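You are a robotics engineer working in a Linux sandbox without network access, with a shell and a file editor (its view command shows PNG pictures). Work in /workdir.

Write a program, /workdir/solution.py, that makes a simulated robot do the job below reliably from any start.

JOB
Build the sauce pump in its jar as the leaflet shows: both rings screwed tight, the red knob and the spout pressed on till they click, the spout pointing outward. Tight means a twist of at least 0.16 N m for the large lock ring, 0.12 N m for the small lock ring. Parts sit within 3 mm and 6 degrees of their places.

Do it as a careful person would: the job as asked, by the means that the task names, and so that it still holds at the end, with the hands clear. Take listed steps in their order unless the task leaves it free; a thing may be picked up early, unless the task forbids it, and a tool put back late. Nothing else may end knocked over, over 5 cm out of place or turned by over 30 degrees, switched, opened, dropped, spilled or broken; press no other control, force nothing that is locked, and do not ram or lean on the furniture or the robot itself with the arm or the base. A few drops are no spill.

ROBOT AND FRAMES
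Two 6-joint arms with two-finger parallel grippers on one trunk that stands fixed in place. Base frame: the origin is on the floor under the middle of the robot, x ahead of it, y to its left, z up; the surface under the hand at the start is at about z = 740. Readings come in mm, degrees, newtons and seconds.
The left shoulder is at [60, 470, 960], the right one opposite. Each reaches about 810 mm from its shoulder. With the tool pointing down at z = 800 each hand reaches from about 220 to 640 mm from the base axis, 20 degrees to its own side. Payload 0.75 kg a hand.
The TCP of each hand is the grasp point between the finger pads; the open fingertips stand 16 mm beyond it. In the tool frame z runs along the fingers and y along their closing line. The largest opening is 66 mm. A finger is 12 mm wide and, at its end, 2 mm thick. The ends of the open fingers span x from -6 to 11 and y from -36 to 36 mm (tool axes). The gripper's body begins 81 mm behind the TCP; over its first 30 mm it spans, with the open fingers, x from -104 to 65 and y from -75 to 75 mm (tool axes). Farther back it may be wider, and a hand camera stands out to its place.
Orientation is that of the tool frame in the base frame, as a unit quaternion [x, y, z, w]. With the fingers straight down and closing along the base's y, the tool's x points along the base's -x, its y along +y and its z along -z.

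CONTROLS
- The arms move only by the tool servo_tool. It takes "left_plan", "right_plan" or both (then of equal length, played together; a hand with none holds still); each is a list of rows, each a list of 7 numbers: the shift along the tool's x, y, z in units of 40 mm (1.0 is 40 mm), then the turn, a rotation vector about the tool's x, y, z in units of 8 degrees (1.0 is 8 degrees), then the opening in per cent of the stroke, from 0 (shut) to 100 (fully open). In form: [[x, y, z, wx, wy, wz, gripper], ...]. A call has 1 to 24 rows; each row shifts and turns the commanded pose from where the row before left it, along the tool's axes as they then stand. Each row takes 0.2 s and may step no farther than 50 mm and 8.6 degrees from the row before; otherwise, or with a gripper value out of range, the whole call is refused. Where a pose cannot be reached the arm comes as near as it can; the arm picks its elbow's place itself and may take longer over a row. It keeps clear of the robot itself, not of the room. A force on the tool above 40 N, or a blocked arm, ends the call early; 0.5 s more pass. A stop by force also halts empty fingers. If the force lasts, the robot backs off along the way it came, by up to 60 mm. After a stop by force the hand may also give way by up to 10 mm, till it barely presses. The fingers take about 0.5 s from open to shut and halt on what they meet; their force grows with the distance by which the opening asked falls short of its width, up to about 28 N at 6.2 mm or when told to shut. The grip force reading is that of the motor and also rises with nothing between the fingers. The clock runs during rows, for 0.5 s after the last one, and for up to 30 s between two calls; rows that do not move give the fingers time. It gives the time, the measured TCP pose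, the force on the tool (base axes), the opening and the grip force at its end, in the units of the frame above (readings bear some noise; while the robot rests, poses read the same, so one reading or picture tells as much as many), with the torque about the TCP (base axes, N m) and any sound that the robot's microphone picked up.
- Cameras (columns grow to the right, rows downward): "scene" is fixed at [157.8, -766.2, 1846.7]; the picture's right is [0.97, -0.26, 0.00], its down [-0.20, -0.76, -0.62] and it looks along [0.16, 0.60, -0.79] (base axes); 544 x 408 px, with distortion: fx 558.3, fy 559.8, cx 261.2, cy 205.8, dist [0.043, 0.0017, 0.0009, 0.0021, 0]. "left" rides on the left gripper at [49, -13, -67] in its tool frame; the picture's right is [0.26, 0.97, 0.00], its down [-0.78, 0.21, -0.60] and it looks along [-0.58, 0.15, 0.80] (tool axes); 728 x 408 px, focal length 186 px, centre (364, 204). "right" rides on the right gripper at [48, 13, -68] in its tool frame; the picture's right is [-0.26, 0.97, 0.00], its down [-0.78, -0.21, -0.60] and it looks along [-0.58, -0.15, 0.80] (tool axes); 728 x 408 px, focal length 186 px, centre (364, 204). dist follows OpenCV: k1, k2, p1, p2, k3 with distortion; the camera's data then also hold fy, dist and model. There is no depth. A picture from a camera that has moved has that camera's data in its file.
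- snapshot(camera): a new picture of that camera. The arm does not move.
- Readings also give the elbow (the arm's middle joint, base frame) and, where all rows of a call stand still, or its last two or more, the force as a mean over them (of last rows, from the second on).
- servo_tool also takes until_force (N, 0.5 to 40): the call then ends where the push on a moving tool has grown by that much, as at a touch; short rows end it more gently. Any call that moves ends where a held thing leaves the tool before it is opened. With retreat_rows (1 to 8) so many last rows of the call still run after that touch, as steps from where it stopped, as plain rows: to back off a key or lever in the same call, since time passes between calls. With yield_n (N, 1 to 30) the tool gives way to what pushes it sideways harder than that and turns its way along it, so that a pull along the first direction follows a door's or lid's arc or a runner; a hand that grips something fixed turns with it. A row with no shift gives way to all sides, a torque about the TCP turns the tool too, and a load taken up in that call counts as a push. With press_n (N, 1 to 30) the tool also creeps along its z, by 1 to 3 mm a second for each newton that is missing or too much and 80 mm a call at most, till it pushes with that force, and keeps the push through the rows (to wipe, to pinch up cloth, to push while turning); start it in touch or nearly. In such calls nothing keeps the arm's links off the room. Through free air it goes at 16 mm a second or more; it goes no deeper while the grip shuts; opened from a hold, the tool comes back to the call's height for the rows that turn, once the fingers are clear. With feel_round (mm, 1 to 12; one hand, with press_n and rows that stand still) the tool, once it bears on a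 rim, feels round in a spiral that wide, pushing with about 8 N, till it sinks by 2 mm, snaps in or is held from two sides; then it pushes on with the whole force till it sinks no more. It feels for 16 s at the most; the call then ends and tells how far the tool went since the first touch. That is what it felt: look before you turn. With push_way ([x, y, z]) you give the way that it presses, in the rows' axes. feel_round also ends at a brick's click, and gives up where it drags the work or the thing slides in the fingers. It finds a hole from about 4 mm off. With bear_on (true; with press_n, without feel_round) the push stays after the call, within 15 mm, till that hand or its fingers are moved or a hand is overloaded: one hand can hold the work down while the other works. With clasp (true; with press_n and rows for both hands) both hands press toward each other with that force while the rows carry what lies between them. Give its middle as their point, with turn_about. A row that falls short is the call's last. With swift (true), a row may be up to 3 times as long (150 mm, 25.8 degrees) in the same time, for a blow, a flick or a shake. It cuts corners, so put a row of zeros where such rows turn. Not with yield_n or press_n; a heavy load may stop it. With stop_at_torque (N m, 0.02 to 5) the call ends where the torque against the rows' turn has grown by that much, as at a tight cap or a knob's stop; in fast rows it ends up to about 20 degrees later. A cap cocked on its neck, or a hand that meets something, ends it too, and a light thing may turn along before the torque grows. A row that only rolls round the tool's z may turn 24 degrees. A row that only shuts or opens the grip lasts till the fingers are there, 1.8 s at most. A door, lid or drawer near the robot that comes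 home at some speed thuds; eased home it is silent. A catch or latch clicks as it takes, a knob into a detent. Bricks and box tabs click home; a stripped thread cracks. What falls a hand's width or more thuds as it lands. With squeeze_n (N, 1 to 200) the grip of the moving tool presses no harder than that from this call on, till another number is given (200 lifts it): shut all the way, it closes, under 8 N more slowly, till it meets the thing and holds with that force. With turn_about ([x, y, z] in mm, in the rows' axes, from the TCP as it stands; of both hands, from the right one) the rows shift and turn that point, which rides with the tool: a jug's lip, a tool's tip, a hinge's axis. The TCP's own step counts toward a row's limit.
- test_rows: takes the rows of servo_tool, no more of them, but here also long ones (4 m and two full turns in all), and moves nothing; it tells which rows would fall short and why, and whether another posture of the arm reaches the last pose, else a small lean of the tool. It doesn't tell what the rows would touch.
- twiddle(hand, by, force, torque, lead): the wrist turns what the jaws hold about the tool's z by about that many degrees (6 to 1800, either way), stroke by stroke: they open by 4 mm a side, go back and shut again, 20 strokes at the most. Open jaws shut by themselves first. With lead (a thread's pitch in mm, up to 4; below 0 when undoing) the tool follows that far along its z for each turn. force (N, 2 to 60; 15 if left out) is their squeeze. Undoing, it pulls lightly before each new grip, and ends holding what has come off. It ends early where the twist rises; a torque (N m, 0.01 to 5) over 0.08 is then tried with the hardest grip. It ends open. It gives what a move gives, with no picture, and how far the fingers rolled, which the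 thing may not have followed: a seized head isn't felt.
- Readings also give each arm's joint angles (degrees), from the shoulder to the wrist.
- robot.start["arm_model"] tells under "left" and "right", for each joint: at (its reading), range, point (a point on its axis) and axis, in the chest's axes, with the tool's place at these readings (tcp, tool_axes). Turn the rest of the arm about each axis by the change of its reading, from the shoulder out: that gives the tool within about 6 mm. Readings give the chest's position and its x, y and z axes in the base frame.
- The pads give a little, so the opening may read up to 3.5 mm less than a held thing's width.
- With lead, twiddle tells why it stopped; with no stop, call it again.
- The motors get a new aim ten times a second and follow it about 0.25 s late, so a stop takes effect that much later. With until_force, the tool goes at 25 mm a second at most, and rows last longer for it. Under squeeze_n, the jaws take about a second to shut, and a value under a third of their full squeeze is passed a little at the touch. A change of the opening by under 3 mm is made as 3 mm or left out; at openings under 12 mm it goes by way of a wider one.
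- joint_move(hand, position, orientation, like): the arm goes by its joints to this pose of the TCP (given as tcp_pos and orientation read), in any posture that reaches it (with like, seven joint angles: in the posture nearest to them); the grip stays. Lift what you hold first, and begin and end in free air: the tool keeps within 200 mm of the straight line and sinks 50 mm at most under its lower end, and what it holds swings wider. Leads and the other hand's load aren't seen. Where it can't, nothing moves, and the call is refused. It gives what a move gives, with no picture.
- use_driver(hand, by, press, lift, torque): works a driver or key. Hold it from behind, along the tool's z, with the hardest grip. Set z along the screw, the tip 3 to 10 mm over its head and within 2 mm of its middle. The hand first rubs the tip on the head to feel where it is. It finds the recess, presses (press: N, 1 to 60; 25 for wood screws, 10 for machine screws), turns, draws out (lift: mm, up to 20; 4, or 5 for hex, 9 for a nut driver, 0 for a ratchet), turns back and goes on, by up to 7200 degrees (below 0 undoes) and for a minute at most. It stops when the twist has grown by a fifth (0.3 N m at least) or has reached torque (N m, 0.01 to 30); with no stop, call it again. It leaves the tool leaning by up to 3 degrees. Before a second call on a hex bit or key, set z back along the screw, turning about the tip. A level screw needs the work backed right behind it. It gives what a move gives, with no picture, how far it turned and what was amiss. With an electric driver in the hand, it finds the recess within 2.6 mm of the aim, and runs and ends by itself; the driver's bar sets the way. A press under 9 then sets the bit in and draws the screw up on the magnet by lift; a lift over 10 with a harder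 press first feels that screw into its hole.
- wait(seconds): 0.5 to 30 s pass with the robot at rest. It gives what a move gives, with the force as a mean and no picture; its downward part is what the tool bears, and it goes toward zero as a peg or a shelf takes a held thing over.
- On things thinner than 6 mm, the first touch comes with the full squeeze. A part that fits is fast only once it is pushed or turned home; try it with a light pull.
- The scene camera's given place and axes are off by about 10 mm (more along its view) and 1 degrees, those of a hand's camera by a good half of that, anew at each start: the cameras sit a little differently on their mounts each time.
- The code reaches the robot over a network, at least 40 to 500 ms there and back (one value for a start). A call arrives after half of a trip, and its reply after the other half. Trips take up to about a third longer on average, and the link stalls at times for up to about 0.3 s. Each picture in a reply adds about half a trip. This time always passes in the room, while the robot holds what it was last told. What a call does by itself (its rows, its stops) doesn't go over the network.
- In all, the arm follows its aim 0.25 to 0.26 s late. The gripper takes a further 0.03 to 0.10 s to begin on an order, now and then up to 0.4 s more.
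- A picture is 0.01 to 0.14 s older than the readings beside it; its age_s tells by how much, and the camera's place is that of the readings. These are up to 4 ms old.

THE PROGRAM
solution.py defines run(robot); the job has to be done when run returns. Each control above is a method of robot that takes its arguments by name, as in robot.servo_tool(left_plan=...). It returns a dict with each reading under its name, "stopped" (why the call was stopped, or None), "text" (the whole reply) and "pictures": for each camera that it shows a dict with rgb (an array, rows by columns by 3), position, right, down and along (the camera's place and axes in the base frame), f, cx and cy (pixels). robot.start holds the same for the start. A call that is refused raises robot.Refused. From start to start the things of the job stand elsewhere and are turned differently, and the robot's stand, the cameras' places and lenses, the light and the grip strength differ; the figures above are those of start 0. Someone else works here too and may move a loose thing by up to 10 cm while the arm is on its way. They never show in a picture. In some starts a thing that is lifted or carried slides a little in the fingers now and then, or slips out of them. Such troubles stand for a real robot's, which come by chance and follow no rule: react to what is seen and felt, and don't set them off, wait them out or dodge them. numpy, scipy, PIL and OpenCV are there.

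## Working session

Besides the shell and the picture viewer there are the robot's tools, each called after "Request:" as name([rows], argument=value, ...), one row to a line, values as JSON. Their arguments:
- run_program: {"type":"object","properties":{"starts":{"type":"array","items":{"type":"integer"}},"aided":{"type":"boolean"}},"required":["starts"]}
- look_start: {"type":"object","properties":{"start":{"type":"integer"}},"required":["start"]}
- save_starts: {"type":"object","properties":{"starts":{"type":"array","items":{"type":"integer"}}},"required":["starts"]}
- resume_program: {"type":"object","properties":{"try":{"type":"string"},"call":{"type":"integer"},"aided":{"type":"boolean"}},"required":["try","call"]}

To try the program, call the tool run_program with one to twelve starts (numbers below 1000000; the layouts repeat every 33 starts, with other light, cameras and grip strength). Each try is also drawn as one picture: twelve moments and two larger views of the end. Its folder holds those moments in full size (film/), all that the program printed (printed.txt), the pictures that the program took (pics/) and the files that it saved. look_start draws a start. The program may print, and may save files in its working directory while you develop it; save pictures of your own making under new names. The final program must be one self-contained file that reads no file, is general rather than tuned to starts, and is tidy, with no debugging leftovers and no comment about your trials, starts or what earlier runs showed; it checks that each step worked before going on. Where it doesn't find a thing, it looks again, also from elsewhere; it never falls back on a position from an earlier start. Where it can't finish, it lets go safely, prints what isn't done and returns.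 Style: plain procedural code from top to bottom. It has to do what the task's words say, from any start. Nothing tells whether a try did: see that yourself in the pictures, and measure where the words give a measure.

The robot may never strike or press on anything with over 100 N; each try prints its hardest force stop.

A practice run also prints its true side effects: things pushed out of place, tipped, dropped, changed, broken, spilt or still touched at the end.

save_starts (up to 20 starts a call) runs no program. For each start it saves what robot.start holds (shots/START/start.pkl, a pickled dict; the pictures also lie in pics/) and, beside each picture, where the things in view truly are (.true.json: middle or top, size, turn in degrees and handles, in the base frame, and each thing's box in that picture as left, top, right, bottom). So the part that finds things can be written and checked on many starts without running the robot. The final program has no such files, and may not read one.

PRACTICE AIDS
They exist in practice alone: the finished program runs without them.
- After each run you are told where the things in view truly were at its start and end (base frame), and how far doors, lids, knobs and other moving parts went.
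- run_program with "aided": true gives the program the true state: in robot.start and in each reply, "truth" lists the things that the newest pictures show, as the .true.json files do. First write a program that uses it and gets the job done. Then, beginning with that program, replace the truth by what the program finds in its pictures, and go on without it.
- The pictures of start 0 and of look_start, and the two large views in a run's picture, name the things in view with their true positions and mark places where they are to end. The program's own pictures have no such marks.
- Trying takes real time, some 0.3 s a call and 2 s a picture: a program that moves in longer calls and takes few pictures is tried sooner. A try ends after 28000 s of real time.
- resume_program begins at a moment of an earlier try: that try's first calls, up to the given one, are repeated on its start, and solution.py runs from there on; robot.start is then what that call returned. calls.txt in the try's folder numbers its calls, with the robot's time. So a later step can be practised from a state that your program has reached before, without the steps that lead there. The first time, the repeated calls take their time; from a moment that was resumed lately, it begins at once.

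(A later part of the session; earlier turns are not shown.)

```bash
cd /workdir; cat src/f_find.py; cat dev/wrap.py dev/aid.py dev/build.sh dev/lg.sh
```

```text
# ---------------------------------------------------------------- finding things

MAT, RED, YELLOW, BLUE, DARK, METAL = np.eye(6, dtype=np.float32)
BENCH = (200, 780), (-520, 620)
CELL = 2.0


def ramp(values, zero, one):
    return np.clip((values - zero) / (one - zero), 0, 1)


def colours(view):
    """For each pixel, how much it looks like mat, red, yellow, blue, black and bare metal."""
    if "colours" not in view:
        tone = tones(view)
        green = (tone[..., 1] > 0.06) & (tone[..., 2] > 0.06) & (finger_mask(view) > 0) & (tone[..., 0] > 4.2)
        state["mat tone"] = np.median(tone[green], 0) if green.sum() > 2000 else state["mat tone"]
        bright, over_red, over_blue = (tone - state["mat tone"]).transpose(2, 0, 1)
        red = ramp(over_red, -0.5, -0.7) * ramp(over_blue + 0.5 * over_red, 0.05, -0.15)
        yellow = ramp(over_blue, 0.07, 0.24) * ramp(over_red, -0.1, -0.25) * (1 - red)
        blue = ramp(over_blue, -0.3, -0.45)
        plain = (1 - red) * (1 - yellow) * (1 - blue) * ramp(over_red, -0.5, -0.4)
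        grey = np.maximum(ramp(over_red, -0.07, -0.16), ramp(bright, 0.25, 0.45))
        dark = plain * ramp(bright, -0.25, -0.5) * np.maximum(grey, ramp(bright, -0.6, -0.9))
        metal = plain * grey * ramp(bright, -0.25, 0)
        mat = plain * (1 - grey) * ramp(bright, -0.9, -0.6)
        view["colours"] = (255 * np.dstack([mat, red, yellow, blue, dark, metal])).astype(np.uint8)
    return view["colours"]


def colours_at(view, points):
    """What the view shows at a grid of points, and how much that counts."""
    pixels, rays = project(view, points), view["pose"][:3, 3] - points
    seen = cv2.remap(finger_mask(view), pixels.astype(np.float32), None, cv2.INTER_NEAREST)
    weight = seen * (300 * rays[..., 2].clip(0) / (rays ** 2).sum(-1)) ** 4
    return sample(colours(view), pixels) / np.float32(255), weight.astype(np.float32).clip(0, 2)


def make_scan(views, xs, ys, cell=CELL):
    grid = np.dstack(np.meshgrid(np.arange(*xs, cell), np.arange(*ys, cell), [state["table"]], indexing="ij"))
    return {"views": views, "grid": grid, "layers": {}}


def layer(scan, height):
    """The mean colours that the views show on a level plane; no colour where none sees it."""
    if height not in scan["layers"]:
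        total, weights = 0, 1e-3
        for view in scan["views"]:
            found, weight = colours_at(view, scan["grid"] + height * UP)
            total, weights = total + found * weight[..., None], weights + weight
        scan["layers"][height] = total / weights[..., None]
    return scan["layers"][height]


def beside(line, distance):
    points = along(np.array(line, float), 5)
    return np.vstack([points[:, :3] + side * distance * np.cross(points[:, 3:], [0, 1, 0]) for side in (1, -1)])


# How each part looks: groups of points on and round it, each with the colours expected there.
COLLAR_SIGNS = [(circle(9, 10), YELLOW), (circle(17, 8), 1 - YELLOW), (circle(2, 10), 1 - 0.6 * YELLOW)]
SIGNS = {
    "lid": [(outline(67, 42, 12, 9), DARK), (outline(77, 52, 16, 6), 1 - DARK), (outline(53, 21, 10, 22), DARK)],
    "jar": [(outline(76, 51, 17, 10), DARK), (outline(86, 61, 22, 3), 1 - DARK), (outline(55, 30, 25, 12), DARK + METAL)],
    "body": [(circle(16.4, TUBE_TOP, LARGE_TUBE), METAL), (circle(9, TUBE_TOP, LARGE_TUBE), DARK),
             (circle(10.2, TUBE_TOP, SMALL_TUBE), METAL), (circle(4, TUBE_TOP, SMALL_TUBE), DARK), (outline(48, 17, 11, 14), METAL)],
    "drying block": [(outline(75, 20, 3, 20), BLUE), (outline(88, 33, 8, 14), 1 - BLUE)],
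    "knob": [(circle(17, 17), RED), (circle(6, 21), RED), (circle(26, 14), 1 - RED)],
    "rod": [(circle(11, 10), RED), (circle(19, 7), 1 - RED), (circle(1.5, 115), 0.3 + 0.7 * METAL)],
    "bush": [(circle(13, 10), BLUE), (circle(24, 8), 1 - BLUE)],
    "first collar": COLLAR_SIGNS,
    "second collar": COLLAR_SIGNS,
    "spout": [(beside(SPOUT_BEND[:4], 1), METAL), (beside(SPOUT_BEND[3:], 1), METAL), (beside(SPOUT_BEND, 13), 1 - METAL),
              (beside([(0, 0, 19), (0, 0, 28)], 5), 1 - MAT - 0.7 * METAL), (beside([(0, 0, 2), (0, 0, 12)], 2), METAL)],
    "large ring": [(circle(14, 28), METAL), (circle(20, 28), METAL), (circle(4, 28), DARK + MAT), (circle(29, 28), 1 - METAL)],
    "small ring": [(circle(14.5, 15), METAL), (circle(7, 15), DARK + MAT), (circle(21, 15), 1 - METAL)],
    "spring": [(circle(12, 44), METAL), (circle(9, 30), METAL), (circle(9, 12), METAL), (circle(21, 44), 1 - METAL),
               (circle(24, 6), 1 - METAL)],
    "large ball": [(circle(2, 15), METAL), (circle(6, 14), METAL), (circle(14, 14), 1 - METAL)],
    "small ball": [(circle(2.5, 11), METAL), (circle(9.5, 11), 1 - METAL), (circle(14, 11), 1 - METAL)],
}


# A part that has fallen over lies at one of these tilts, and shows the colours of its pieces.
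ON_SIDE = {
    "body": ((91, -91), [METAL] * 3),
    "spring": ((90,), [METAL]),
    "rod": ((95,), [RED, METAL]),
    "bush": ((124, 64), [BLUE] * 3),
    "large ring": ((90,), [METAL]),
    "small ring": ((90,), [METAL]),
    "first collar": ((90,), [YELLOW]),
    "second collar": ((90,), [YELLOW]),
}


def signs_of(name, pose):
    if name not in ON_SIDE or tilt_of(pose) < 45:
        return SIGNS[name]
    signs = []
    for piece, colour in zip(SHAPES[name]["solids"], ON_SIDE[name][1]):
        axis, radius = [ring.mean(0) for ring in piece["rings"]], np.ptp(piece["rings"][0][:, 0]) / 2
        signs += [(beside(axis, radius / 4), colour), (beside(axis, radius + 8), 1 - colour)]
    return signs


def resting(name, tilt):
    """The part tilted by so many degrees, with its lowest point at no height."""
    rotation = turn(0, np.radians(tilt))
    return make_pose(-(SHAPES[name]["corners"] @ rotation[2]).min() * UP, rotation)


def rests(name):
    """The ways in which a part may lie, in groups of like poses; after a fall it may lie on its side or on another thing."""
    fallen = name in state["fallen"]
    if name == "spout":
        standing = [make_pose([0, 0, 6], turn(0, np.radians(tilt)) @ turn(1, 0.5)) for tilt in (25, 50, -25, -50)]
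        groups = [[pose for rest in [resting(name, 101), resting(name, -101), *standing] for pose in turns_of(rest, range(0, 360, 6))]]
    else:
        groups = [turns_of(np.eye(4), [0] if name in ROUND else range(0, 360 if name == "body" else 180, 4))]
    if fallen and name in ON_SIDE:
        groups += [turns_of(resting(name, tilt), range(0, 360, 6)) for tilt in ON_SIDE[name][0]]
    heights = (0, 9, 18) if fallen or "ball" in name else (0,)
    groups = [[shifted(pose, height * UP) for height in heights for pose in group] for group in groups]
    if fallen and name in ROUND and "lid" in built:
        groups.append([upright(0, 0, height) for height in (115, 128)])
    return groups


def likeness(scan, name, rest):
    """How well the part's signs match at each cell of the scan."""
    score, (rows, columns) = 1, scan["grid"].shape[:2]
    signs = signs_of(name, rest)
    for points, colour in signs:
        total, points = np.zeros((rows, columns), np.float32), points[:: 1 + len(points) // 24]
        for x, y, z in np.round(apply(rest, points) / [CELL, CELL, 3]).astype(int):
            key = max(z, 0), colour.tobytes()
            if key not in scan:
                found = layer(scan, 3 * key[0])
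                scan[key] = np.pad(found @ colour + max(colour[0], 0.2) * (1 - found.sum(2)).clip(0), 70, "edge")
            total += scan[key][70 + x:, 70 + y:][:rows, :columns]
        score = score * total / len(points)
    return score ** (2 / len(signs))


def candidates(scan, name, poses):
    """The best distinct places for a part in one of the poses by its colours, as (score, pose)."""
    best, which = 0, 0
    for k, rest in enumerate(poses):
        score = likeness(scan, name, rest)
        best, which = np.maximum(best, score), np.where(score > best, k, which)
    if name in GRIPS and name != "lid":
        best = best * ramp(ndimage.grey_closing(ndimage.uniform_filter(layer(scan, 3) @ MAT, 10), int(130 / CELL)), 0.3, 0.6)
    found, best = [], best / (1 + (scan["grid"][..., 1] / 620) ** 8)
    for _ in range(12):
        cell = np.unravel_index(best.argmax(), best.shape)
        found.append((best[cell], shifted(poses[which[cell]], scan["grid"][cell])))
        best = best * (np.linalg.norm(scan["grid"] - scan["grid"][cell], axis=2) > 20)
    return [(score, pose) for score, pose in found if not overlaps(name, pose)][:6]


def match(name, pose, views):
    """How well the views show the part's colours at this pose."""
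    score, signs = 1, signs_of(name, pose)
    for points, colour in signs:
        found = [colours_at(view, apply(pose, points)[None]) for view in views]
        score *= (sum((shown @ colour * weight).sum() for shown, weight in found) + 0.007) / (sum(f[1].sum() for f in found) + 0.01)
    return score ** (2 / len(signs))


def best_views(views, point, count):
    return sorted(views, key=lambda view: -colours_at(view, point[None, None])[1].item())[:count]


def middle_of(name, pose=None):
    return apply(places[name] if pose is None else pose, SHAPES[name]["middle"])


def resting_spread(name, shift):
    """How far a part that lies about may be from where it is thought to be."""
    if name == "spout" or name in state["fallen"] and "ball" not in name:
        return [shift, shift, shift] + [shift / 40] * 3
    return [shift, shift, 2.0 if "ball" in name else 1.0, 0, 0, 0 if name in ROUND else shift / 100]


def overlaps(name, pose):
    """Whether the part would lie inside one that is known."""
    core = (apply(pose, skin(name)) + middle_of(name, pose)) / 2
    others = [other for other in places if other != name and not (name == "jar" and other in built)]
    return any(gap(apply(inverse(places[other]), core), SHAPES[other]["bulk"]) < 0 for other in others)


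def locate(name, scan):
    """The likeliest place of a part by its colours and its edges, as (score, pose)."""
    found = [candidate for poses in rests(name) for candidate in candidates(scan, name, poses)]
    if name == "lid":
        found += [(score, pose @ upright(0, 0, 0, np.pi)) for score, pose in found]
    best = (0.0, np.eye(4))
    for score, pose in found:
        if score > 0.55 * max(other for other, _ in found):
            views = best_views(scan["views"], middle_of(name, pose), 7)
            correction, share, _ = fit_edges(SHAPES[name], [pose] * len(views), views, resting_spread(name, 3), [name], 8)
            DBG.append((name, score, share, pose @ correction))  #dev
            best = max(best, (score * share, pose @ correction), key=lambda item: item[0])
    return best


def find_parts(views):
    """Notes the places of the things that show clearly; returns guesses for the others."""
    scan, guesses = make_scan(views, *BENCH), {}
    for name in SIGNS:
        score, pose = locate(name, scan)
        if score < 0.16:
            guesses[name] = pose
            continue
        places[name] = pose
        for view in views:
            view["things"][name] = pose, SHAPES[name]["solids"]
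    return guesses


def find_clutter(views):
    """Maps the mat, and the other things on it as points: space is free where pictures show mat through it."""
    known = [(pose, SHAPES[name]["bulk"]) for name, pose in places.items()]
    views = [{**view, "clear": finger_mask(view) * mask_of(view, known)} for view in views]
    scan = make_scan(views, (140, 900), (-640, 720), 4)
    grid = scan["grid"]
    labels, _ = ndimage.label(ndimage.binary_opening(layer(scan, 2) @ MAT > 0.6, iterations=2))
    state["mat"] = ConvexHull(grid[labels == np.bincount(labels[labels > 0]).argmax()][:, :2]).equations
    standing, points = mat_margin(grid) > 8, []
    for height in range(3, 270, 12):
        found = [colours_at(view, grid + height * UP) for view in views]
        free = sum(((colour @ MAT > 0.7) - 0.2) * (weight > 0.002) for colour, weight in found)
        if height == 3:
            standing = ndimage.binary_opening(standing & (free < -0.5))
            labels, count = ndimage.label(standing)
            # Thin uprights escape the carving, so each large foot counts as bearing a post.
            feet = [grid[labels == k + 1] for k in range(count)]
            points += [foot.mean(0) + circle(6, z)[::4] for foot in feet if len(foot) > 70 for z in range(0, 160, 10)]
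        # Of a tall thing only the foot is sure to be as near as it looks.
        standing &= (free <= 0) & (np.roll(standing, 1, 0) | (height < 90))
        points.append(grid[standing & ~ndimage.binary_erosion(standing)] + height * UP)
    state["clutter"] = np.vstack(points)


def mat_margin(points):
    """How far inside the mat's edge the points are."""
    return -(points[..., :2] @ state["mat"][:, :2].T + state["mat"][:, 2]).max(-1)
DBG = []  #dev
import pickle as _pk, time as _time, traceback as _tb
np.set_printoptions(precision=2, suppress=True, linewidth=200)
def log(*a):
    with open('log.txt', 'a') as f: print('%6.1f #%d' % (state.get('reply', {}).get('clock', 0), _N[0]), *a, file=f)
_N = [0]; _T = {}; TAG = ['']
def _keep(r, name, kw):
    d = dict(r); d['tag'] = TAG[0]; d['call'] = (name, kw); d['n'] = _N[0]
    d['arms'] = {h: {k: v for k, v in arms[h].items() } for h in HANDS}; d['places'] = dict(places); d['built'] = list(built)
    with open('rec.pkl', 'ab') as f: _pk.dump(d, f)
    seen = set()
    for t in r.get('truth') or []:
        n = t['name'] + (' 2' if t['name'] in seen else ''); seen.add(t['name']); _T[n] = t
class _Proxy:
    def __init__(s, robot):
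        s._r = robot; s.start = robot.start; s.Refused = robot.Refused; _keep(robot.start, 'start', {})
    def __getattr__(s, name):
        def call(**kw):
            r = getattr(s._r, name)(**kw); _N[0] += 1; _keep(r, name, kw)
            extra = [l for l in r['text'].split('\n') if l and not l.startswith(('left_', 'right_', 'clock', 'chest', 'left joints', 'right joints'))]
            if name != 'snapshot' and (extra or r['stopped']): log('   >>', name, r['stopped'], extra)
            return r
        return call
main = run
def run(robot):
    t = _time.time()
    try: main(_Proxy(robot))
    except Exception:
        log(_tb.format_exc()); print(_tb.format_exc().splitlines()[-1][:200])
    log('real time', round(_time.time() - t))
import os as _os
NAMES = {'pump jar': 'jar', 'pump body': 'body', 'large valve ball': 'large ball', 'small valve ball': 'small ball', 'pump spring': 'spring',
         'piston rod': 'rod', 'pump lid': 'lid', 'guide bush': 'bush', 'portion collar': 'first collar', 'portion collar 2': 'second collar',
         'large lock ring': 'large ring', 'small lock ring': 'small ring', 'plunger knob': 'knob', 'pump spout': 'spout'}
def truth_places(T):
    clutter = [np.zeros((0, 3))]
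    for n, t in T.items():
        c = np.array(t['centre'], float); yaw = np.radians(t['yaw'])
        if n in NAMES:
            m = NAMES[n]
            places[m] = upright(c[0], c[1], 740, 0 if m in ROUND else yaw)
            if m == 'spout':
                R = turn(2, yaw) @ turn(0, np.radians(t['tilt'])); places[m] = make_pose(c - R @ [31, 0, 33], R)
        elif max(t['size']) < 200:
            g = np.stack(np.meshgrid(*[np.linspace(-s / 2, s / 2, int(s / 8) + 2) for s in t['size']]), -1).reshape(-1, 3)
            clutter.append(apply(upright(*c, yaw), g))
    state['clutter'] = np.vstack(clutter)
def checkpoint(tag=''):
    d = ({k: v for k, v in state.items() if k != 'robot'}, arms, places, built)
    _pk.dump(d, open('ck_%d.pkl' % _N[0], 'wb')); log('CHECKPOINT', tag)
def restore(robot, path):
    s, a, p, b = _pk.load(open(path, 'rb')); state.update(s); state['robot'] = robot
    for h in HANDS: arms[h].update(a[h])
    places.update(p); built.extend(b); _N[0] = int(path.split('_')[-1][:-4])
def say_truth(*names):
    for n, m in NAMES.items():
        if m in names and n in _T: log('      truth', m, _T[n]['centre'], 'yaw', _T[n]['yaw'], 'tilt', _T[n]['tilt'])
def ps(pose): return '%s yaw %.1f tilt %.1f' % (pose[:3, 3], np.degrees(yaw_of(pose)), tilt_of(pose))
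def start_number(): return int(_os.getcwd().split('start')[-1])
def cached_survey(robot):
    s = start_number()
    V, T, A = _pk.load(open('/workdir/tmp/sv_%d.pkl' % s, 'rb'))
    p, _, state['clutter'], state['mat'], state['mat tone'] = _pk.load(open('/workdir/tmp/det_%d.pkl' % s, 'rb'))
    for h in HANDS: arms[h].update(A[h]); arms[h].update(_pk.load(open('/workdir/tmp/cmd.pkl', 'rb'))[s][h])
    places.update(p); state.update(robot=robot, view=V[0]); _T.update(T); _N[0] = 46
    state['table'] = np.median([places[n][2, 3] for n in ROUND])
    take_readings(robot.start if 'clock' in robot.start else robot.wait(seconds=0.5))
def truth_of(m):
    ts = [_T[n] for n in _T if NAMES.get(n) == m or 'collar' in m and 'collar' in n]
    return min(ts, key=lambda t: np.linalg.norm(t['centre'] - middle_of(m))) if ts else None
def say_truth(*names):
    for m in names:
        t = truth_of(m) if m in places else next((_T[n] for n in _T if NAMES.get(n) == m), None)
        if t: log('      truth', m, t['centre'], 'yaw', t['yaw'], 'tilt', t['tilt'])
def say_gate(name, hand, gate):
    t, b = truth_of(name), truth_of('body' if built else 'jar')
    if not (t and b): return log('   GATE', name, gate)
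    B = upright(*b['centre'][:2], 756, np.radians(b['yaw']))
    if np.cos(yaw_of(B) - yaw_of(pump_frame())) < 0: B = B @ upright(0, 0, 0, np.pi)
    m = apply(inverse(pump_frame()) @ places[name], (31, 0, 33) if name == 'spout' else SHAPES[name]['middle'])
    e = np.array(t['centre']) - apply(B, m); y = unit(true_pose(hand)[:3, 1] * [1, 1, 0])
    log('   GATE', name, gate, 'err', np.array([e @ np.cross(y, UP), e @ y, e[2]]), 'tilt', t['tilt'], 'lean %.0f' % (lean_of(true_pose(hand)) * -np.sign(true_pose(hand)[2, 0])))
#!/bin/sh
cd /workdir; cat src/[a-y]_*.py dev/wrap.py dev/aid.py "$1" > solution.py; python3 -m py_compile solution.py
#!/bin/sh
# lg.sh run start from to : log lines between two call numbers
awk -v a=$3 -v b=$4 '{n=substr($2,2)+0} $2 ~ /^#/ && n>=a && n<=b' /workdir/runs/$(printf %03d $1)_start$2/log.txt | grep -v -e FOUND -e CHECKP | sed 's/  */ /g' | cut -c1-${5:-170}
```

```bash
cd /workdir; cat src/b_cam.py; cat dev/sim.py
```

```text
# ---------------------------------------------------------------- pictures

def place_view(view):
    view["tool"] = true_pose(view["hand"], view["joints"])
    view["pose"] = view["tool"] @ arms[view["hand"]]["mount"]
    return view


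def pixel_rays(view, pixels):
    flat = (np.asarray(pixels, float) - view["centre"]) / view["f"]
    return unit(np.concatenate([flat, np.ones_like(flat[..., :1])], -1))


def project(view, points):
    local = (points - view["pose"][:3, 3]) @ view["pose"][:3, :3]
    return local[..., :2] / np.maximum(local[..., 2:], 1e-3) * view["f"] + view["centre"]


def sample(image, pixels):
    pixels = pixels.astype(np.float32)
    return cv2.remap(image, pixels[..., 0], pixels[..., 1], cv2.INTER_LINEAR, borderMode=cv2.BORDER_REPLICATE)


def tones(view):
    """The picture as log brightness, green over red and green over blue."""
    if "tones" not in view:
        red, green, blue = np.log(cv2.GaussianBlur(view["rgb"].astype(np.float32), (0, 0), 0.6) + 25).transpose(2, 0, 1)
        view["tones"] = np.dstack([0.3 * red + 0.5 * green + 0.2 * blue, green - red, green - blue])
    return view["tones"]


@cache
def finger_solids(width):
    solids = []
    for side in (1, -1):
        rings = [np.array([[x, side * (width / 2 + y), z] for x, y in
                           ((back, inner), (front, inner), (front, outer), (back, outer))])
                 for z, back, front, inner, outer in FINGER]
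        solids += [solid(low, high) for low, high in zip(rings[1:], rings)]
    return solids


def mask_of(view, things):
    """1 where the picture shows something else than the things, each given as (pose, solids)."""
    mask = np.ones(view["rgb"].shape[:2], np.uint8)
    for pose, solids in things:
        for piece in solids:
            corners = apply(pose, np.vstack(piece["rings"]))
            corners = project(view, corners[(corners - view["pose"][:3, 3]) @ view["pose"][:3, 2] > 1])
            if len(corners):
                cv2.fillConvexPoly(mask, cv2.convexHull(np.clip(corners, -9000, 9000).round().astype(np.int32)), 0)
    return cv2.erode(mask, np.ones((7, 7)))


def finger_mask(view):
    if "clear" not in view:
        view["clear"] = mask_of(view, [(view["tool"], finger_solids(view["width"]))])
    return view["clear"]


# ---------------------------------------------------------------- fitting shapes to edges

def hidden(points, eye, solids, margin):
    """Which points have one of the convex solids, grown by the margin, between them and the eye."""
    result = np.zeros(len(points), bool)
    for piece in solids:
        normals, offsets = piece["planes"][:, :3], piece["planes"][:, 3] - margin
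        here, there = points @ normals.T + offsets, normals @ eye + offsets
        share = here / np.where(here == there, 1e-9, here - there)
        result |= np.where(here > there, share, 0).max(1).clip(0) < np.where(here <= there, share, 1).min(1).clip(None, 1)
    return result


def along(line, spacing):
    """Evenly spaced points of a polyline, with its direction at each."""
    lengths = np.r_[0, np.cumsum(np.linalg.norm(np.diff(line, axis=0), axis=1))]
    count = int(np.clip(lengths[-1] / spacing, 2, 70))
    places = (np.arange(count) + 0.5) / count * lengths[-1]
    before, after = (np.array([np.interp(places + step, lengths, axis) for axis in line.T]).T for step in (-0.5, 0.5))
    return np.hstack([(before + after) / 2, unit(after - before)])


def visible_edges(shape, pose, view, names):
    """Points and directions of the shape's edges that the view can show, in the shape's frame."""
    eye = apply(inverse(pose), view["pose"][:3, 3])
    spacing = max(1.5, 3 * np.linalg.norm(eye - shape["middle"]) / view["f"])
    lines = list(shape["lines"])
    for piece in shape["sides"]:
        low, high = piece["rings"]
        facing = piece["planes"][:-2] @ np.r_[eye, 1] > 0
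        lines += [np.array([low[k], high[k]]) for k in np.flatnonzero(facing != np.roll(facing, 1))]
    if "mirror" in shape:
        axis = unit(unit(eye - shape["middle"]) + pose[2, :3])
        lines.append(shape["middle"] + shape["mirror"] * (0.6 * axis + Rotation.align_vectors(axis, UP)[0].apply(circle(0.8, 0))))
    edges = np.vstack([along(line, spacing) for line in lines])
    if "mirror" not in shape:
        edges = edges[~hidden(edges[:, :3], eye, shape["solids"], -0.25)]
    for name, (place, solids) in {"fingers": (view["tool"], finger_solids(view["width"])), **view["things"]}.items():
        if name not in names:
            local = inverse(place)
            edges = edges[~hidden(apply(local @ pose, edges[:, :3]), apply(local, view["pose"][:3, 3]), solids, 0.7)]
    pixels = project(view, apply(pose, edges[:, :3]))
    return edges[((pixels > 3) & (pixels < np.array(view["rgb"].shape[1::-1]) - 4)).all(1)]


def edge_profiles(shape, pose, view, names, reach, frame):
    """For each edge point: how its picture moves with the pose, and the contrast across the edge."""
    edges = visible_edges(shape, pose, view, names)
    points = edges[:, :3]
    pixels = project(view, apply(pose, points))
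    way = unit(project(view, apply(pose, points + 0.1 * edges[:, 3:])) - pixels)
    across = way[:, ::-1] * [1, -1]
    slopes = [((project(view, apply(pose @ nudge(frame, step), points)) - pixels) * across).sum(1) / 1e-4
              for step in np.eye(6) * 1e-4]
    steps = np.arange(-2 * reach - 1, 2 * reach + 2) / 2
    if len(points) == 0:
        return np.zeros((0, 6)), np.zeros((0, len(steps) - 2))
    places = pixels[:, None] + across[:, None] * steps[:, None]
    values = sum(sample(tones(view), places + shift * way[:, None]) for shift in (-1, 0, 1)) / 3
    return np.array(slopes).T, np.linalg.norm((values[:, 2:] - values[:, :-2]) * shape["channels"], axis=2)


def fit_edges(shape, poses, views, spread, names, search=20, frame=np.eye(4)):
    """Moves the shape of the named things, posed for each view, onto the edges in the pictures.

    spread is how far it may be off, along and about the frame's axes. Returns the
    correction, the share of edge points that were found, and their number.
    """
    spread, moved = np.asarray(spread, float) + 1e-6, np.zeros(6)
    random = np.random.default_rng(0)
    for stage, reach in enumerate((search, 5, 4) if search else (5, 4)):
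        found = [edge_profiles(shape, pose @ nudge(frame, moved), view, names, reach, frame)
                 for pose, view in zip(poses, views)]
        slopes, contrast = np.vstack([f[0] for f in found]) * spread, np.vstack([f[1] for f in found])
        if len(slopes) < 8:
            return np.eye(4), 0.0, 0
        strength = contrast ** 2 / (contrast ** 2 + 0.07 ** 2)
        rows, offsets, guess = np.arange(len(slopes)), np.arange(-2 * reach, 2 * reach + 1) / 2, np.zeros(6)
        if search and stage == 0:
            some = rows[:: 1 + len(rows) // 400]
            crowd = np.zeros((1, 6))
            for width, blur in ((1, reach / 4), (0.4, reach / 6), (0.15, reach / 12), (0.05, 1)):
                smooth = ndimage.gaussian_filter1d(strength, blur) - ndimage.gaussian_filter1d(strength, 4 * blur + 4)
                smooth[:, [0, -1]] = 0
                crowd = np.vstack([crowd, np.resize(crowd, (900, 6)) + width * random.normal(size=(900, 6))])
                columns = np.clip(2 * (crowd @ slopes[some].T + reach) + 0.5, 0, 4 * reach).astype(int)
                crowd = crowd[np.argsort(0.002 * (crowd ** 2).sum(1) - smooth[some, columns].mean(1))[:20]]
            guess = crowd[0]
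        for scale in (1.5, 1.0, 0.7, 0.7):
            weighted = np.sqrt(contrast) * np.exp(-0.5 * ((offsets - (slopes @ guess)[:, None]) / (1.5 * scale)) ** 2)
            weighted[:, 1:-1] *= (contrast[:, 1:-1] >= contrast[:, 2:]) & (contrast[:, 1:-1] > contrast[:, :-2])
            best = weighted[:, 1:-1].argmax(1) + 1
            before, peak, after = (contrast[rows, best + k] for k in (-1, 0, 1))
            target = offsets[best] + np.clip(0.25 * (after - before) / np.maximum(2 * peak - before - after, 1e-6), -0.3, 0.3)
            support = strength[rows, best] / (1 + ((target - slopes @ guess) / scale) ** 2) ** 2
            weights = support * 0.5
            guess = np.linalg.solve(slopes.T @ (slopes * weights[:, None]) + np.eye(6), slopes.T @ (weights * target) - moved / spread)
        moved += guess * spread
    return nudge(frame, moved), support.mean(), len(support)


"""kinematic dry run of the whole plan on cached layouts"""
exec(open("/workdir/dev/offl.py").read())
import traceback
cv2.setNumThreads(1)
TAG=['']; LOG=[]; VERB='-v' in sys.argv
def log(*a):
    if a and str(a[0]).split()[0] in ('PICK','PARK','SLIDE','STATION','RELAY','SCREW','PRESS'):
        LOG.append(a)
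        if VERB: print(*a)
def say_truth(*a): pass
def checkpoint(*a): pass
def say_gate(*a): pass
PLAY=PLAY*0; SAG=SAG*0; STIFFNESS=STIFFNESS*1e6
def send(commands,**o):
    for h,p in commands.items():
        arms[h]['command']=p[-1]; arms[h]['joints']=joints_for(h,p[-1]); arms[h]['lag']=np.zeros(6)
        if arms[h]['load']: places[arms[h]['load']]=true_pose(h)@arms[h]['grip']
        else: arms[h]['width']=arms[h]['opening'] or 3
    return 'torque' if 'stop_at_torque' in o else None
def look(h): return {'things':{}}
def sighted(h,n): return 0
def holds(h): arms[h]['width']=arms[h]['span']
def refit_load(*a): pass
def refit(*a): return 1
def refit_pump(*a): return 1,100
def seen_inside(n): return True
def in_fingers(h): return True
def stroke(h,n,a): return 1000,True
def press_home(h): state['clicked'].add(arms[h]['load'])
def search(*a): pass
def renew_command(h): pass
def draw(s):
    im=np.full((330,620,3),255,np.uint8); f=lambda p:np.column_stack([310-p[:,1]/2,330-(p[:,0]-160)/2]).astype(int)
    def dots(p,c):
        q=f(p); q=q[(q>=0).all(1)&(q<[620,330]).all(1)]; im[q[:,1],q[:,0]]=c
    dots(state['clutter'],(150,150,150)); g=make_scan([],(160,820),(-620,620),2)['grid'].reshape(-1,3); dots(g[abs(mat_margin(g))<1.2],(0,160,0))
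    for n,P in places.items():
        dots(apply(P,skin(n)),(255,0,0) if n=='jar' else (0,0,255) if 'block' in n else (0,0,0))
        if n not in built: cv2.putText(im,''.join(w[:2] for w in n.split()),tuple(f(P[None,:3,3])[0]+[6,-6]),0,.35,(160,0,160),1)
    cv2.imwrite(f'/workdir/tmp/sim_{s}.png',im[...,::-1]); pickle.dump((dict(places),list(built)),open(f'/workdir/tmp/sim_{s}.pkl','wb'))
for s in [int(a) for a in sys.argv[1:] if a.isdigit()]:
    det(s); LOG.clear(); state['reply']={h+k:np.zeros(3) for h in HANDS for k in('_moment','_finger_force')}; state['reply']['heard']='snap'; t=time.time(); err=''
    for h in HANDS: arms[h]['lag']=np.zeros(6)
    try:
        for n in STEPS:
            place(n)
            if n in TIGHT: screw(n)
            if n=='spout': press_on(n)
    except Exception as e:
        err='FAIL '+repr(e)+' at '+TAG[0]
        draw(s)
        if VERB or not isinstance(e,RuntimeError): traceback.print_exc()
    print(s,'%.0fs'%(time.time()-t),places['jar'][:2,3].round(),'parks',[a[1] for a in LOG if a[0]=='PARK'],'relays',[a[1] for a in LOG if a[0]=='RELAY'],'arcs',[a[3] for a in LOG if a[0]=='SCREW'],
          'hard',[(a[1],a[3][5:]) for a in LOG if a[0]=='PICK' and float(a[3][5:])>17],err,flush=True)
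```

```bash
cd /workdir; for s in 101 103 107 111 117 120; do echo == $s; awk '/PICK spout|RELAY spout/ && !f {f=1} f' runs/042_start$s/log.txt | grep -v -e settled -e '   pump' -e 'truth jar' -e 'truth body' | head -34 | sed 's/  */ /g' | cut -c1-150; done
```

```text
== 101
1141.5 #651 PICK spout right cost 18.6 [466.16 -74.53 763.07] yaw -120.6 tilt 160.3 [0. 0. 0.]
1146.6 #653 refit spout [482.56 -52.26 754.58] yaw -35.2 tilt 101.3 moved [ 1.93 -3.65 -1.62] share 0.49 n 173
1146.6 #653 sighted spout share 0.49 colour 1.00
1146.6 #653 truth spout [487.0, -93.0, 751.0] yaw -33.0 tilt 101
1148.8 #655 refit spout [481.88 -52.6 754.67] yaw -35.0 tilt 101.5 moved [-0.34 0.26 0.63] share 0.44 n 189
1148.8 #655 sighted spout share 0.44 colour 1.00
1148.8 #655 truth spout [487.0, -93.0, 751.0] yaw -33.0 tilt 101
1154.8 #659 width 21.2 33.3
1156.5 #661 in hand spout [ 2.15 -0.76 0.65] [ 0.28 -0.77 -1.71] share 0.30 n 201
1162.9 #663 in hand spout [ 0.17 -0.04 -0.01] [-0.11 -0.1 0.02] share 0.28 n 200
1165.7 #665 in hand spout [0.09 0. 0.05] [-0.07 0.32 -0.01] share 0.29 n 199
1170.9 #668 GATE spout 132.0 err [1.41 0.11 1.91] tilt 2 lean -84
1172.6 #669 past gate 128.7 [-7. -6.1 8.3]
1172.6 #670 >> servo_tool stopped in row 4 (right hand): it sank and bears again, or is held from two sides; the commanded pose is now the measured on
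1180.9 #670 felt 115.1 [1.6 1.2 2. ]
1180.9 #670 truth spout [547.0, -275.0, 907.0] yaw -2.0 tilt 1
1182.2 #671 down 121.9 [-4. -5.5 0.2]
1182.2 #671 truth spout [548.0, -273.0, 913.0] yaw -2.0 tilt 3
1183.5 #673 >> servo_tool None ['right hand out of reach, approached as far as the arm can: row 3 (row 3: joint 2 at its end (1 is at the shoulder); s
1189.6 #677 refit spout [ 514.92 -277.36 873.69] yaw 5.7 tilt 0.1 moved [ 0.04 -0.13 -5.44] share 0.31 n 185
1189.6 #677 SEAT spout -5.1 tilt 0.1 share 0.31 yaw 10.7
1189.6 #677 truth spout [547.0, -273.0, 906.0] yaw -3.0 tilt 0
1189.6 #677 PRESS spout right 4.416600538712585 [ 517.05 -278.13 915.79] yaw 175.0 tilt 180.0
1194.9 #679 refit spout [ 514.66 -277.53 878.48] yaw -3.5 tilt 1.5 moved [-0.66 1.28 -0.76] share 0.49 n 118
1202.7 #684 width 21.4 33.2
1202.7 #685 in hand spout [ 0.01 0.01 -1.72] [-0.21 0.49 -0.13] share 0.26 n 150
1206.5 #687 pushed 6 None 118.94923240225489 [ 0.4 -0.1 13.8]
1207.8 #688 pushed 12 None 118.84899315627433 [ 1.3 0.5 17.8]
1207.8 #689 >> servo_tool None ['heard: snap']
1209.1 #689 pushed 16 snap 117.65343581268053 [ 5.3 3.1 20.9]
1216.3 #695 refit spout [ 515.12 -277.72 871.56] yaw -4.6 tilt 0.9 moved [-0.1 0.62 -1.7 ] share 0.54 n 214
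1216.3 #695 SEAT spout -1.7 tilt 0.9 share 0.54 yaw 0.4
1216.3 #695 truth spout [548.0, -273.0, 905.0] yaw -3.0 tilt 0
1216.3 #695 CHECKPOINT spout
== 103
 765.0 #541 RELAY spout
 765.0 #541 PICK spout left cost 27.0 [554.62 18.99 760.93] yaw 4.0 tilt 152.1 [0. 0. 0.]
 781.6 #543 refit spout [537.07 18.04 752.54] yaw 83.6 tilt 100.5 moved [-0.43 -3.33 0.35] share 0.36 n 163
 781.6 #543 sighted spout share 0.36 colour 1.00
 781.6 #543 truth spout [579.0, 51.0, 751.0] yaw 84.0 tilt 101
 783.0 #545 refit spout [536.7 17.53 751.71] yaw 84.2 tilt 101.1 moved [-0.58 -0.85 -0.16] share 0.45 n 173
 783.0 #545 sighted spout share 0.45 colour 0.99
 783.0 #545 truth spout [579.0, 51.0, 751.0] yaw 84.0 tilt 101
 791.1 #553 width 21.2 33.0
 792.5 #555 in hand spout [-0.64 0.63 0.1 ] [ 0.03 2.57 -0.15] share 0.38 n 192
 792.5 #555 PARK spout [443.29 233.23 758.3 ] yaw -75.0 tilt 101.0
 801.7 #558 in hand spout [-0.03 0.05 0.24] [ 0.04 -0.13 0.08] share 0.32 n 196
 805.6 #561 set [443.25 232.07 756.4 ] yaw -75.2 tilt 100.7 [-3.6 2.7 1.1]
 808.2 #564 refit spout [443.56 230.84 755.94] yaw -75.1 tilt 103.3 moved [ 1.27 -2.31 0.47] share 0.39 n 138
 808.2 #564 sighted spout share 0.39 colour 1.00
 808.2 #564 truth spout [424.0, 195.0, 751.0] yaw -75.0 tilt 101
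 808.2 #564 PICK spout left cost 13.2 [416.48 223.38 760.55] yaw -167.0 tilt 144.6 [0. 0. 0.]
 811.7 #566 refit spout [445.98 230.74 755.08] yaw -75.1 tilt 99.1 moved [ 0.75 -1.34 -2.06] share 0.48 n 179
 811.7 #566 sighted spout share 0.48 colour 0.66
 811.7 #566 truth spout [424.0, 195.0, 751.0] yaw -75.0 tilt 101
 812.9 #568 refit spout [446.08 230.9 754.74] yaw -75.0 tilt 98.9 moved [-0.13 -0.36 -0.09] share 0.50 n 188
 812.9 #568 sighted spout share 0.50 colour 0.73
 812.9 #568 truth spout [424.0, 195.0, 751.0] yaw -75.0 tilt 101
 817.1 #572 width 21.6 33.5
 818.5 #574 in hand spout [1.21 0.8 0.44] [-0.26 -1.55 -0.36] share 0.28 n 198
 827.1 #577 in hand spout [0.18 0.01 0.34] [ 0.02 -0.2 -0.01] share 0.32 n 201
 828.9 #579 in hand spout [ 0.22 -0.08 0.2 ] [-0.12 0.02 0.1 ] share 0.37 n 202
 832.6 #582 GATE spout 132.0 err [2.38 0.38 2.37] tilt 1 lean -69
 834.0 #583 past gate 126.6 [-0.1 -1. 5.1]
 834.9 #584 down 122.3 [ 0.6 -4.3 2.2]
 834.9 #584 truth spout [354.0, 58.0, 914.0] yaw 17.0 tilt 0
 840.6 #589 refit spout [319.06 44.1 874.88] yaw 17.8 tilt 0.4 moved [ 0.17 0.05 -4.38] share 0.33 n 153
 840.6 #589 SEAT spout -4.2 tilt 0.4 share 0.33 yaw -73.9
 840.6 #589 truth spout [355.0, 57.0, 906.0] yaw 17.0 tilt 0
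== 107
 718.9 #514 RELAY spout
 718.9 #514 PICK spout right cost 20.7 [ 580.6 -112.52 761.74] yaw -154.7 tilt 156.5 [0. 0. 0.]
 738.0 #517 refit spout [ 564.68 -120.17 754.99] yaw 114.9 tilt 101.3 moved [-0.09 0.38 3.37] share 0.44 n 153
 738.0 #517 sighted spout share 0.44 colour 0.62
 738.0 #517 truth spout [586.0, -77.0, 751.0] yaw 115.0 tilt 101
 739.2 #519 refit spout [ 565.1 -120.08 755.28] yaw 114.1 tilt 101.6 moved [-0.09 0.36 0.36] share 0.45 n 159
 739.2 #519 sighted spout share 0.45 colour 0.51
 739.2 #519 truth spout [586.0, -77.0, 751.0] yaw 115.0 tilt 101
 744.3 #524 width 21.4 33.5
 745.7 #526 in hand spout [ 1.03 -0.53 0.16] [ 0.2 -1.03 -0.28] share 0.34 n 118
 745.7 #526 PARK spout [ 335.72 -156.46 757.56] yaw 75.0 tilt 101.0
 749.6 #528 in hand spout [-0.01 -0.08 0.18] [ 0.02 0.17 -0.06] share 0.41 n 118
 753.4 #531 set [ 336.27 -156.13 756.22] yaw 74.6 tilt 100.9 [-2.2 -3.8 1. ]
 756.1 #534 refit spout [ 335.67 -156.46 754.63] yaw 75.3 tilt 102.1 moved [-0.48 -2.97 0.08] share 0.44 n 161
 756.1 #534 sighted spout share 0.44 colour 0.69
 756.1 #534 truth spout [380.0, -132.0, 751.0] yaw 76.0 tilt 101
 756.1 #534 PICK spout right cost 13.2 [ 362.73 -163.6 759.82] yaw -14.2 tilt 145.9 [0. 0. 0.]
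 764.3 #537 refit spout [ 331.88 -154. 756.22] yaw 75.2 tilt 100.5 moved [ 1.45 0.64 -4.52] share 0.40 n 165
 764.3 #537 sighted spout share 0.40 colour 0.76
 764.3 #537 truth spout [380.0, -132.0, 751.0] yaw 76.0 tilt 101
 765.4 #539 refit spout [ 328.86 -152.55 755.64] yaw 75.2 tilt 104.6 moved [ 0.61 -1.19 -3.13] share 0.43 n 166
 765.4 #539 sighted spout share 0.43 colour 0.72
 765.4 #539 truth spout [380.0, -132.0, 751.0] yaw 76.0 tilt 101
 766.5 #541 refit spout [ 328.63 -152.54 755.81] yaw 75.2 tilt 105.0 moved [-0.05 0.11 -0.26] share 0.44 n 172
 766.5 #541 sighted spout share 0.44 colour 0.72
 766.5 #541 truth spout [380.0, -132.0, 751.0] yaw 76.0 tilt 101
 770.7 #545 width 21.4 33.4
 772.1 #547 in hand spout [ 1.86 -1.31 0.81] [ 0.29 -0.32 -0.09] share 0.34 n 172
 783.5 #550 in hand spout [ 0.06 0.05 -0.67] [-0.09 1.9 0.15] share 0.26 n 170
 785.1 #552 in hand spout [0.02 0.09 0.12] [-0.17 0.44 0.04] share 0.33 n 171
 790.6 #557 GATE spout 132.0 err [3.86 0.3 6.95] tilt 3 lean -66
 792.0 #558 past gate 125.3 [ 0.9 -1.4 2.3]
 792.9 #559 down 125.2 [ 0.5 -0.1 5.7]
 792.9 #559 truth spout [247.0, -2.0, 920.0] yaw -157.0 tilt 3
== 111
 848.7 #600 RELAY spout
 848.7 #600 PICK spout right cost 34.7 [ 617.42 -258.64 761.93] yaw 5.1 tilt 152.5 [0. 0. 0.]
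 888.4 #604 refit spout [ 600.69 -260.23 754.05] yaw 86.1 tilt 103.5 moved [-0.68 -2.75 1.13] share 0.34 n 170
 888.4 #604 sighted spout share 0.34 colour 0.97
 888.4 #604 truth spout [636.0, -227.0, 751.0] yaw 86.0 tilt 101
 889.7 #606 refit spout [ 600.79 -260.29 753.47] yaw 86.3 tilt 102.2 moved [-0.05 -0.54 0.23] share 0.42 n 187
 889.7 #606 sighted spout share 0.42 colour 0.95
 889.7 #606 truth spout [636.0, -227.0, 751.0] yaw 86.0 tilt 101
 898.2 #614 width 21.1 32.9
 899.6 #616 in hand spout [-0.16 0.12 0.27] [-0.45 3.23 -0.86] share 0.26 n 198
 899.6 #616 PARK spout [555.9 -32.39 758.3 ] yaw 180.0 tilt 101.0
 910.8 #619 in hand spout [0.09 0.03 0.2 ] [ 0.03 -0.41 0.13] share 0.27 n 197
 914.5 #622 set [555.35 -32.63 756.36] yaw -179.6 tilt 101.2 [-0.9 -0.8 1. ]
 917.5 #625 refit spout [554.51 -32.73 754.47] yaw 179.6 tilt 103.4 moved [ 0.84 -3.78 0.63] share 0.38 n 171
 917.5 #625 sighted spout share 0.38 colour 0.97
 917.5 #625 truth spout [522.0, 4.0, 751.0] yaw 180.0 tilt 101
 917.5 #625 PICK spout left cost 21.6 [552.03 -2.61 759.74] yaw -94.9 tilt 148.4 [0. 0. 0.]
 925.3 #628 refit spout [554.39 -30.54 751.01] yaw -179.8 tilt 100.2 moved [ 0.18 -2.86 2.93] share 0.44 n 162
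 925.3 #628 sighted spout share 0.44 colour 0.98
 925.3 #628 truth spout [522.0, 4.0, 751.0] yaw 180.0 tilt 101
 926.5 #630 refit spout [554.11 -30.44 750.88] yaw -179.8 tilt 99.9 moved [ 0.28 -0.11 0.12] share 0.45 n 163
 926.5 #630 sighted spout share 0.45 colour 0.98
 926.5 #630 truth spout [522.0, 4.0, 751.0] yaw 180.0 tilt 101
 935.1 #638 width 21.1 33.5
 936.6 #640 in hand spout [-1.44 0.05 0.13] [-0.01 0.52 -0.9 ] share 0.41 n 139
 947.2 #643 in hand spout [-0.09 -0.25 -0.06] [ 0.11 -2.61 0.07] share 0.30 n 134
 949.1 #645 in hand spout [-0.01 -0.05 -0.09] [-0.08 -0.55 0.04] share 0.34 n 130
 953.2 #648 GATE spout 132.0 err [-7.82 -0.68 -0.44] tilt 4 lean 73
 954.6 #649 past gate 132.4 [-3.8 3.7 11.2]
 954.6 #650 >> servo_tool None ['the left tool went since the first touch: [-0.4, 1.0, -0.2]']
 971.4 #650 felt 132.5 [ 3.6 -2.6 7.8]
 971.4 #650 truth spout [421.0, 47.0, 921.0] yaw -1.0 tilt 2
 975.0 #654 in hand spout [ 0.02 -0.07 0.1 ] [-0.24 0.07 0. ] share 0.34 n 129
 976.9 #656 in hand spout [-0. 0.01 0.01] [-0.15 -0.17 0.04] share 0.37 n 129
== 117
 914.3 #506 RELAY spout
 914.3 #506 PICK spout right cost 19.2 [ 487.27 -172.12 763.29] yaw -166.7 tilt 173.3 [0. 0. 0.]
 950.1 #509 refit spout [ 465.55 -176.55 753.61] yaw 102.4 tilt 100.0 moved [ 0.69 -2.76 2.68] share 0.51 n 129
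 950.1 #509 sighted spout share 0.51 colour 0.76
 950.1 #509 truth spout [488.0, -140.0, 751.0] yaw 103.0 tilt 101
 952.0 #511 refit spout [ 466.19 -176.49 752.55] yaw 102.2 tilt 99.6 moved [-0.08 -0.93 0.81] share 0.56 n 138
 952.0 #511 sighted spout share 0.56 colour 0.78
 952.0 #511 truth spout [488.0, -140.0, 751.0] yaw 103.0 tilt 101
 958.0 #515 width 21.6 31.2
 959.6 #517 in hand spout [ 1.35 -0.37 0.23] [ 0.12 -1.42 0.01] share 0.35 n 112
 959.6 #517 PARK spout [366.46 -39.28 758.32] yaw 165.0 tilt 101.0
 964.4 #519 in hand spout [-0.04 -0.13 0.46] [-0.11 0.03 0.12] share 0.36 n 109
 969.5 #522 set [367.21 -40.24 756.93] yaw 164.8 tilt 101.2 [ 0.7 -1.2 3.9]
 972.7 #525 refit spout [365.98 -42.23 756.1 ] yaw 162.8 tilt 104.8 moved [ 0.67 -2.61 -1.77] share 0.41 n 125
 972.7 #525 sighted spout share 0.41 colour 0.79
 972.7 #525 truth spout [344.0, -4.0, 751.0] yaw 165.0 tilt 101
 972.7 #525 PICK spout left cost 16.1 [373.67 -18.18 760.95] yaw 74.0 tilt 159.0 [0. 0. 0.]
 982.8 #528 refit spout [365.49 -45.65 753.97] yaw 163.3 tilt 101.1 moved [-0.65 -2.9 -2.77] share 0.47 n 182
 982.8 #528 sighted spout share 0.47 colour 0.76
 982.8 #528 truth spout [344.0, -4.0, 751.0] yaw 165.0 tilt 101
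 984.7 #530 refit spout [365.69 -45.54 753.6 ] yaw 163.7 tilt 101.0 moved [-0.19 -0.32 0.23] share 0.44 n 198
 984.7 #530 sighted spout share 0.44 colour 0.77
 984.7 #530 truth spout [344.0, -4.0, 751.0] yaw 165.0 tilt 101
 990.8 #534 width 21.2 30.8
 992.5 #536 in hand spout [1.66 0.68 0.45] [ 0.11 -0.52 -1.16] share 0.26 n 197
1004.0 #539 in hand spout [ 0.07 0.17 -0.26] [-0.34 0.28 -0.05] share 0.30 n 196
1006.7 #541 in hand spout [ 0.07 0.07 -0.08] [-0.36 0.17 -0.05] share 0.27 n 198
1013.0 #545 GATE spout 132.0 err [ 3.01 -0.87 3.75] tilt 2 lean -83
1014.7 #546 past gate 127.2 [-7.3 2.5 6.5]
1016.0 #547 down 127.1 [-1. 2.4 8.5]
1016.0 #547 truth spout [459.0, 138.0, 921.0] yaw -50.0 tilt 1
1017.3 #548 down 127.1 [-5.9 3.5 12.1]
1017.3 #548 truth spout [459.0, 138.0, 920.0] yaw -50.0 tilt 2
1024.8 #553 refit spout [434.57 160.81 885.61] yaw -47.2 tilt 0.3 moved [ 0.1 -0.22 6.47] share 0.13 n 165
== 120
 780.6 #540 RELAY spout
 780.6 #540 PICK spout right cost 31.3 [ 647.78 -105.6 763.62] yaw 164.6 tilt 138.0 [0. 0. 0.]
 812.3 #543 refit spout [ 631.3 -103.59 757.81] yaw 87.5 tilt 102.3 moved [-0.35 -0.35 1.66] share 0.46 n 168
 812.3 #543 sighted spout share 0.46 colour 0.34
 812.3 #543 truth spout [660.0, -71.0, 751.0] yaw 89.0 tilt 101
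 813.4 #545 refit spout [ 631.43 -103.3 757.73] yaw 86.9 tilt 102.0 moved [ 0.29 -0.06 0.14] share 0.48 n 178
 813.4 #545 sighted spout share 0.48 colour 0.31
 813.4 #545 truth spout [660.0, -71.0, 751.0] yaw 89.0 tilt 101
 817.7 #549 width 21.1 33.2
 819.0 #551 in hand spout [ 1.33 -0.23 0.45] [ 0.08 0.16 -0.18] share 0.52 n 150
 819.0 #551 PARK spout [ 358.95 -239.75 758.81] yaw 135.0 tilt 101.0
 827.6 #554 in hand spout [-0.01 0.01 -0.01] [-0.02 -0.26 -0.08] share 0.49 n 149
 831.5 #557 set [ 359.58 -239.83 757.76] yaw 134.5 tilt 100.9 [-2. -2.4 6.7]
 834.1 #560 refit spout [ 360.04 -239.84 757.47] yaw 135.0 tilt 101.8 moved [-0.33 -1.25 0.56] share 0.49 n 170
 834.1 #560 sighted spout share 0.49 colour 0.39
 834.1 #560 truth spout [355.0, -194.0, 751.0] yaw 136.0 tilt 101
 834.1 #560 PICK spout right cost 14.4 [ 382.89 -216.99 759.46] yaw -134.6 tilt 138.2 [0. 0. 0.]
 842.2 #563 refit spout [ 360.2 -240.27 754.15] yaw 136.4 tilt 101.9 moved [-0.44 -3.29 0.49] share 0.51 n 145
 842.2 #563 sighted spout share 0.51 colour 1.00
 842.2 #563 truth spout [355.0, -194.0, 751.0] yaw 136.0 tilt 101
 843.6 #565 refit spout [ 359.79 -240.79 753.52] yaw 136.3 tilt 100.7 moved [-0.04 -0.76 -0.51] share 0.50 n 147
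 843.6 #565 sighted spout share 0.50 colour 1.00
 843.6 #565 truth spout [355.0, -194.0, 751.0] yaw 136.0 tilt 101
 847.8 #569 width 21.4 33.1
 849.2 #571 in hand spout [-0.16 -0.61 0.12] [ 0.01 -1.89 -0.49] share 0.41 n 130
 858.0 #574 in hand spout [0.01 0.01 0.03] [ 0.01 -0.49 0.01] share 0.40 n 144
 859.8 #576 in hand spout [-0.04 -0.04 -1.19] [0.06 0.14 0.02] share 0.40 n 148
 867.1 #583 GATE spout 132.0 err [-6.13 0.87 1.7 ] tilt 2 lean 58
 868.5 #584 past gate 130.6 [-2.3 -1.6 7.4]
 868.5 #585 >> servo_tool stopped in row 4 (right hand): it sank and bears again, or is held from two sides; the commanded pose is now the measured on
 885.6 #585 felt 115.5 [-1.8 -1.4 1.3]
 885.6 #585 truth spout [353.0, 81.0, 906.0] yaw 105.0 tilt 0
 886.6 #586 down 122.8 [ 1.3 1. -3.8]
 886.6 #586 truth spout [351.0, 81.0, 913.0] yaw 105.0 tilt 1
```

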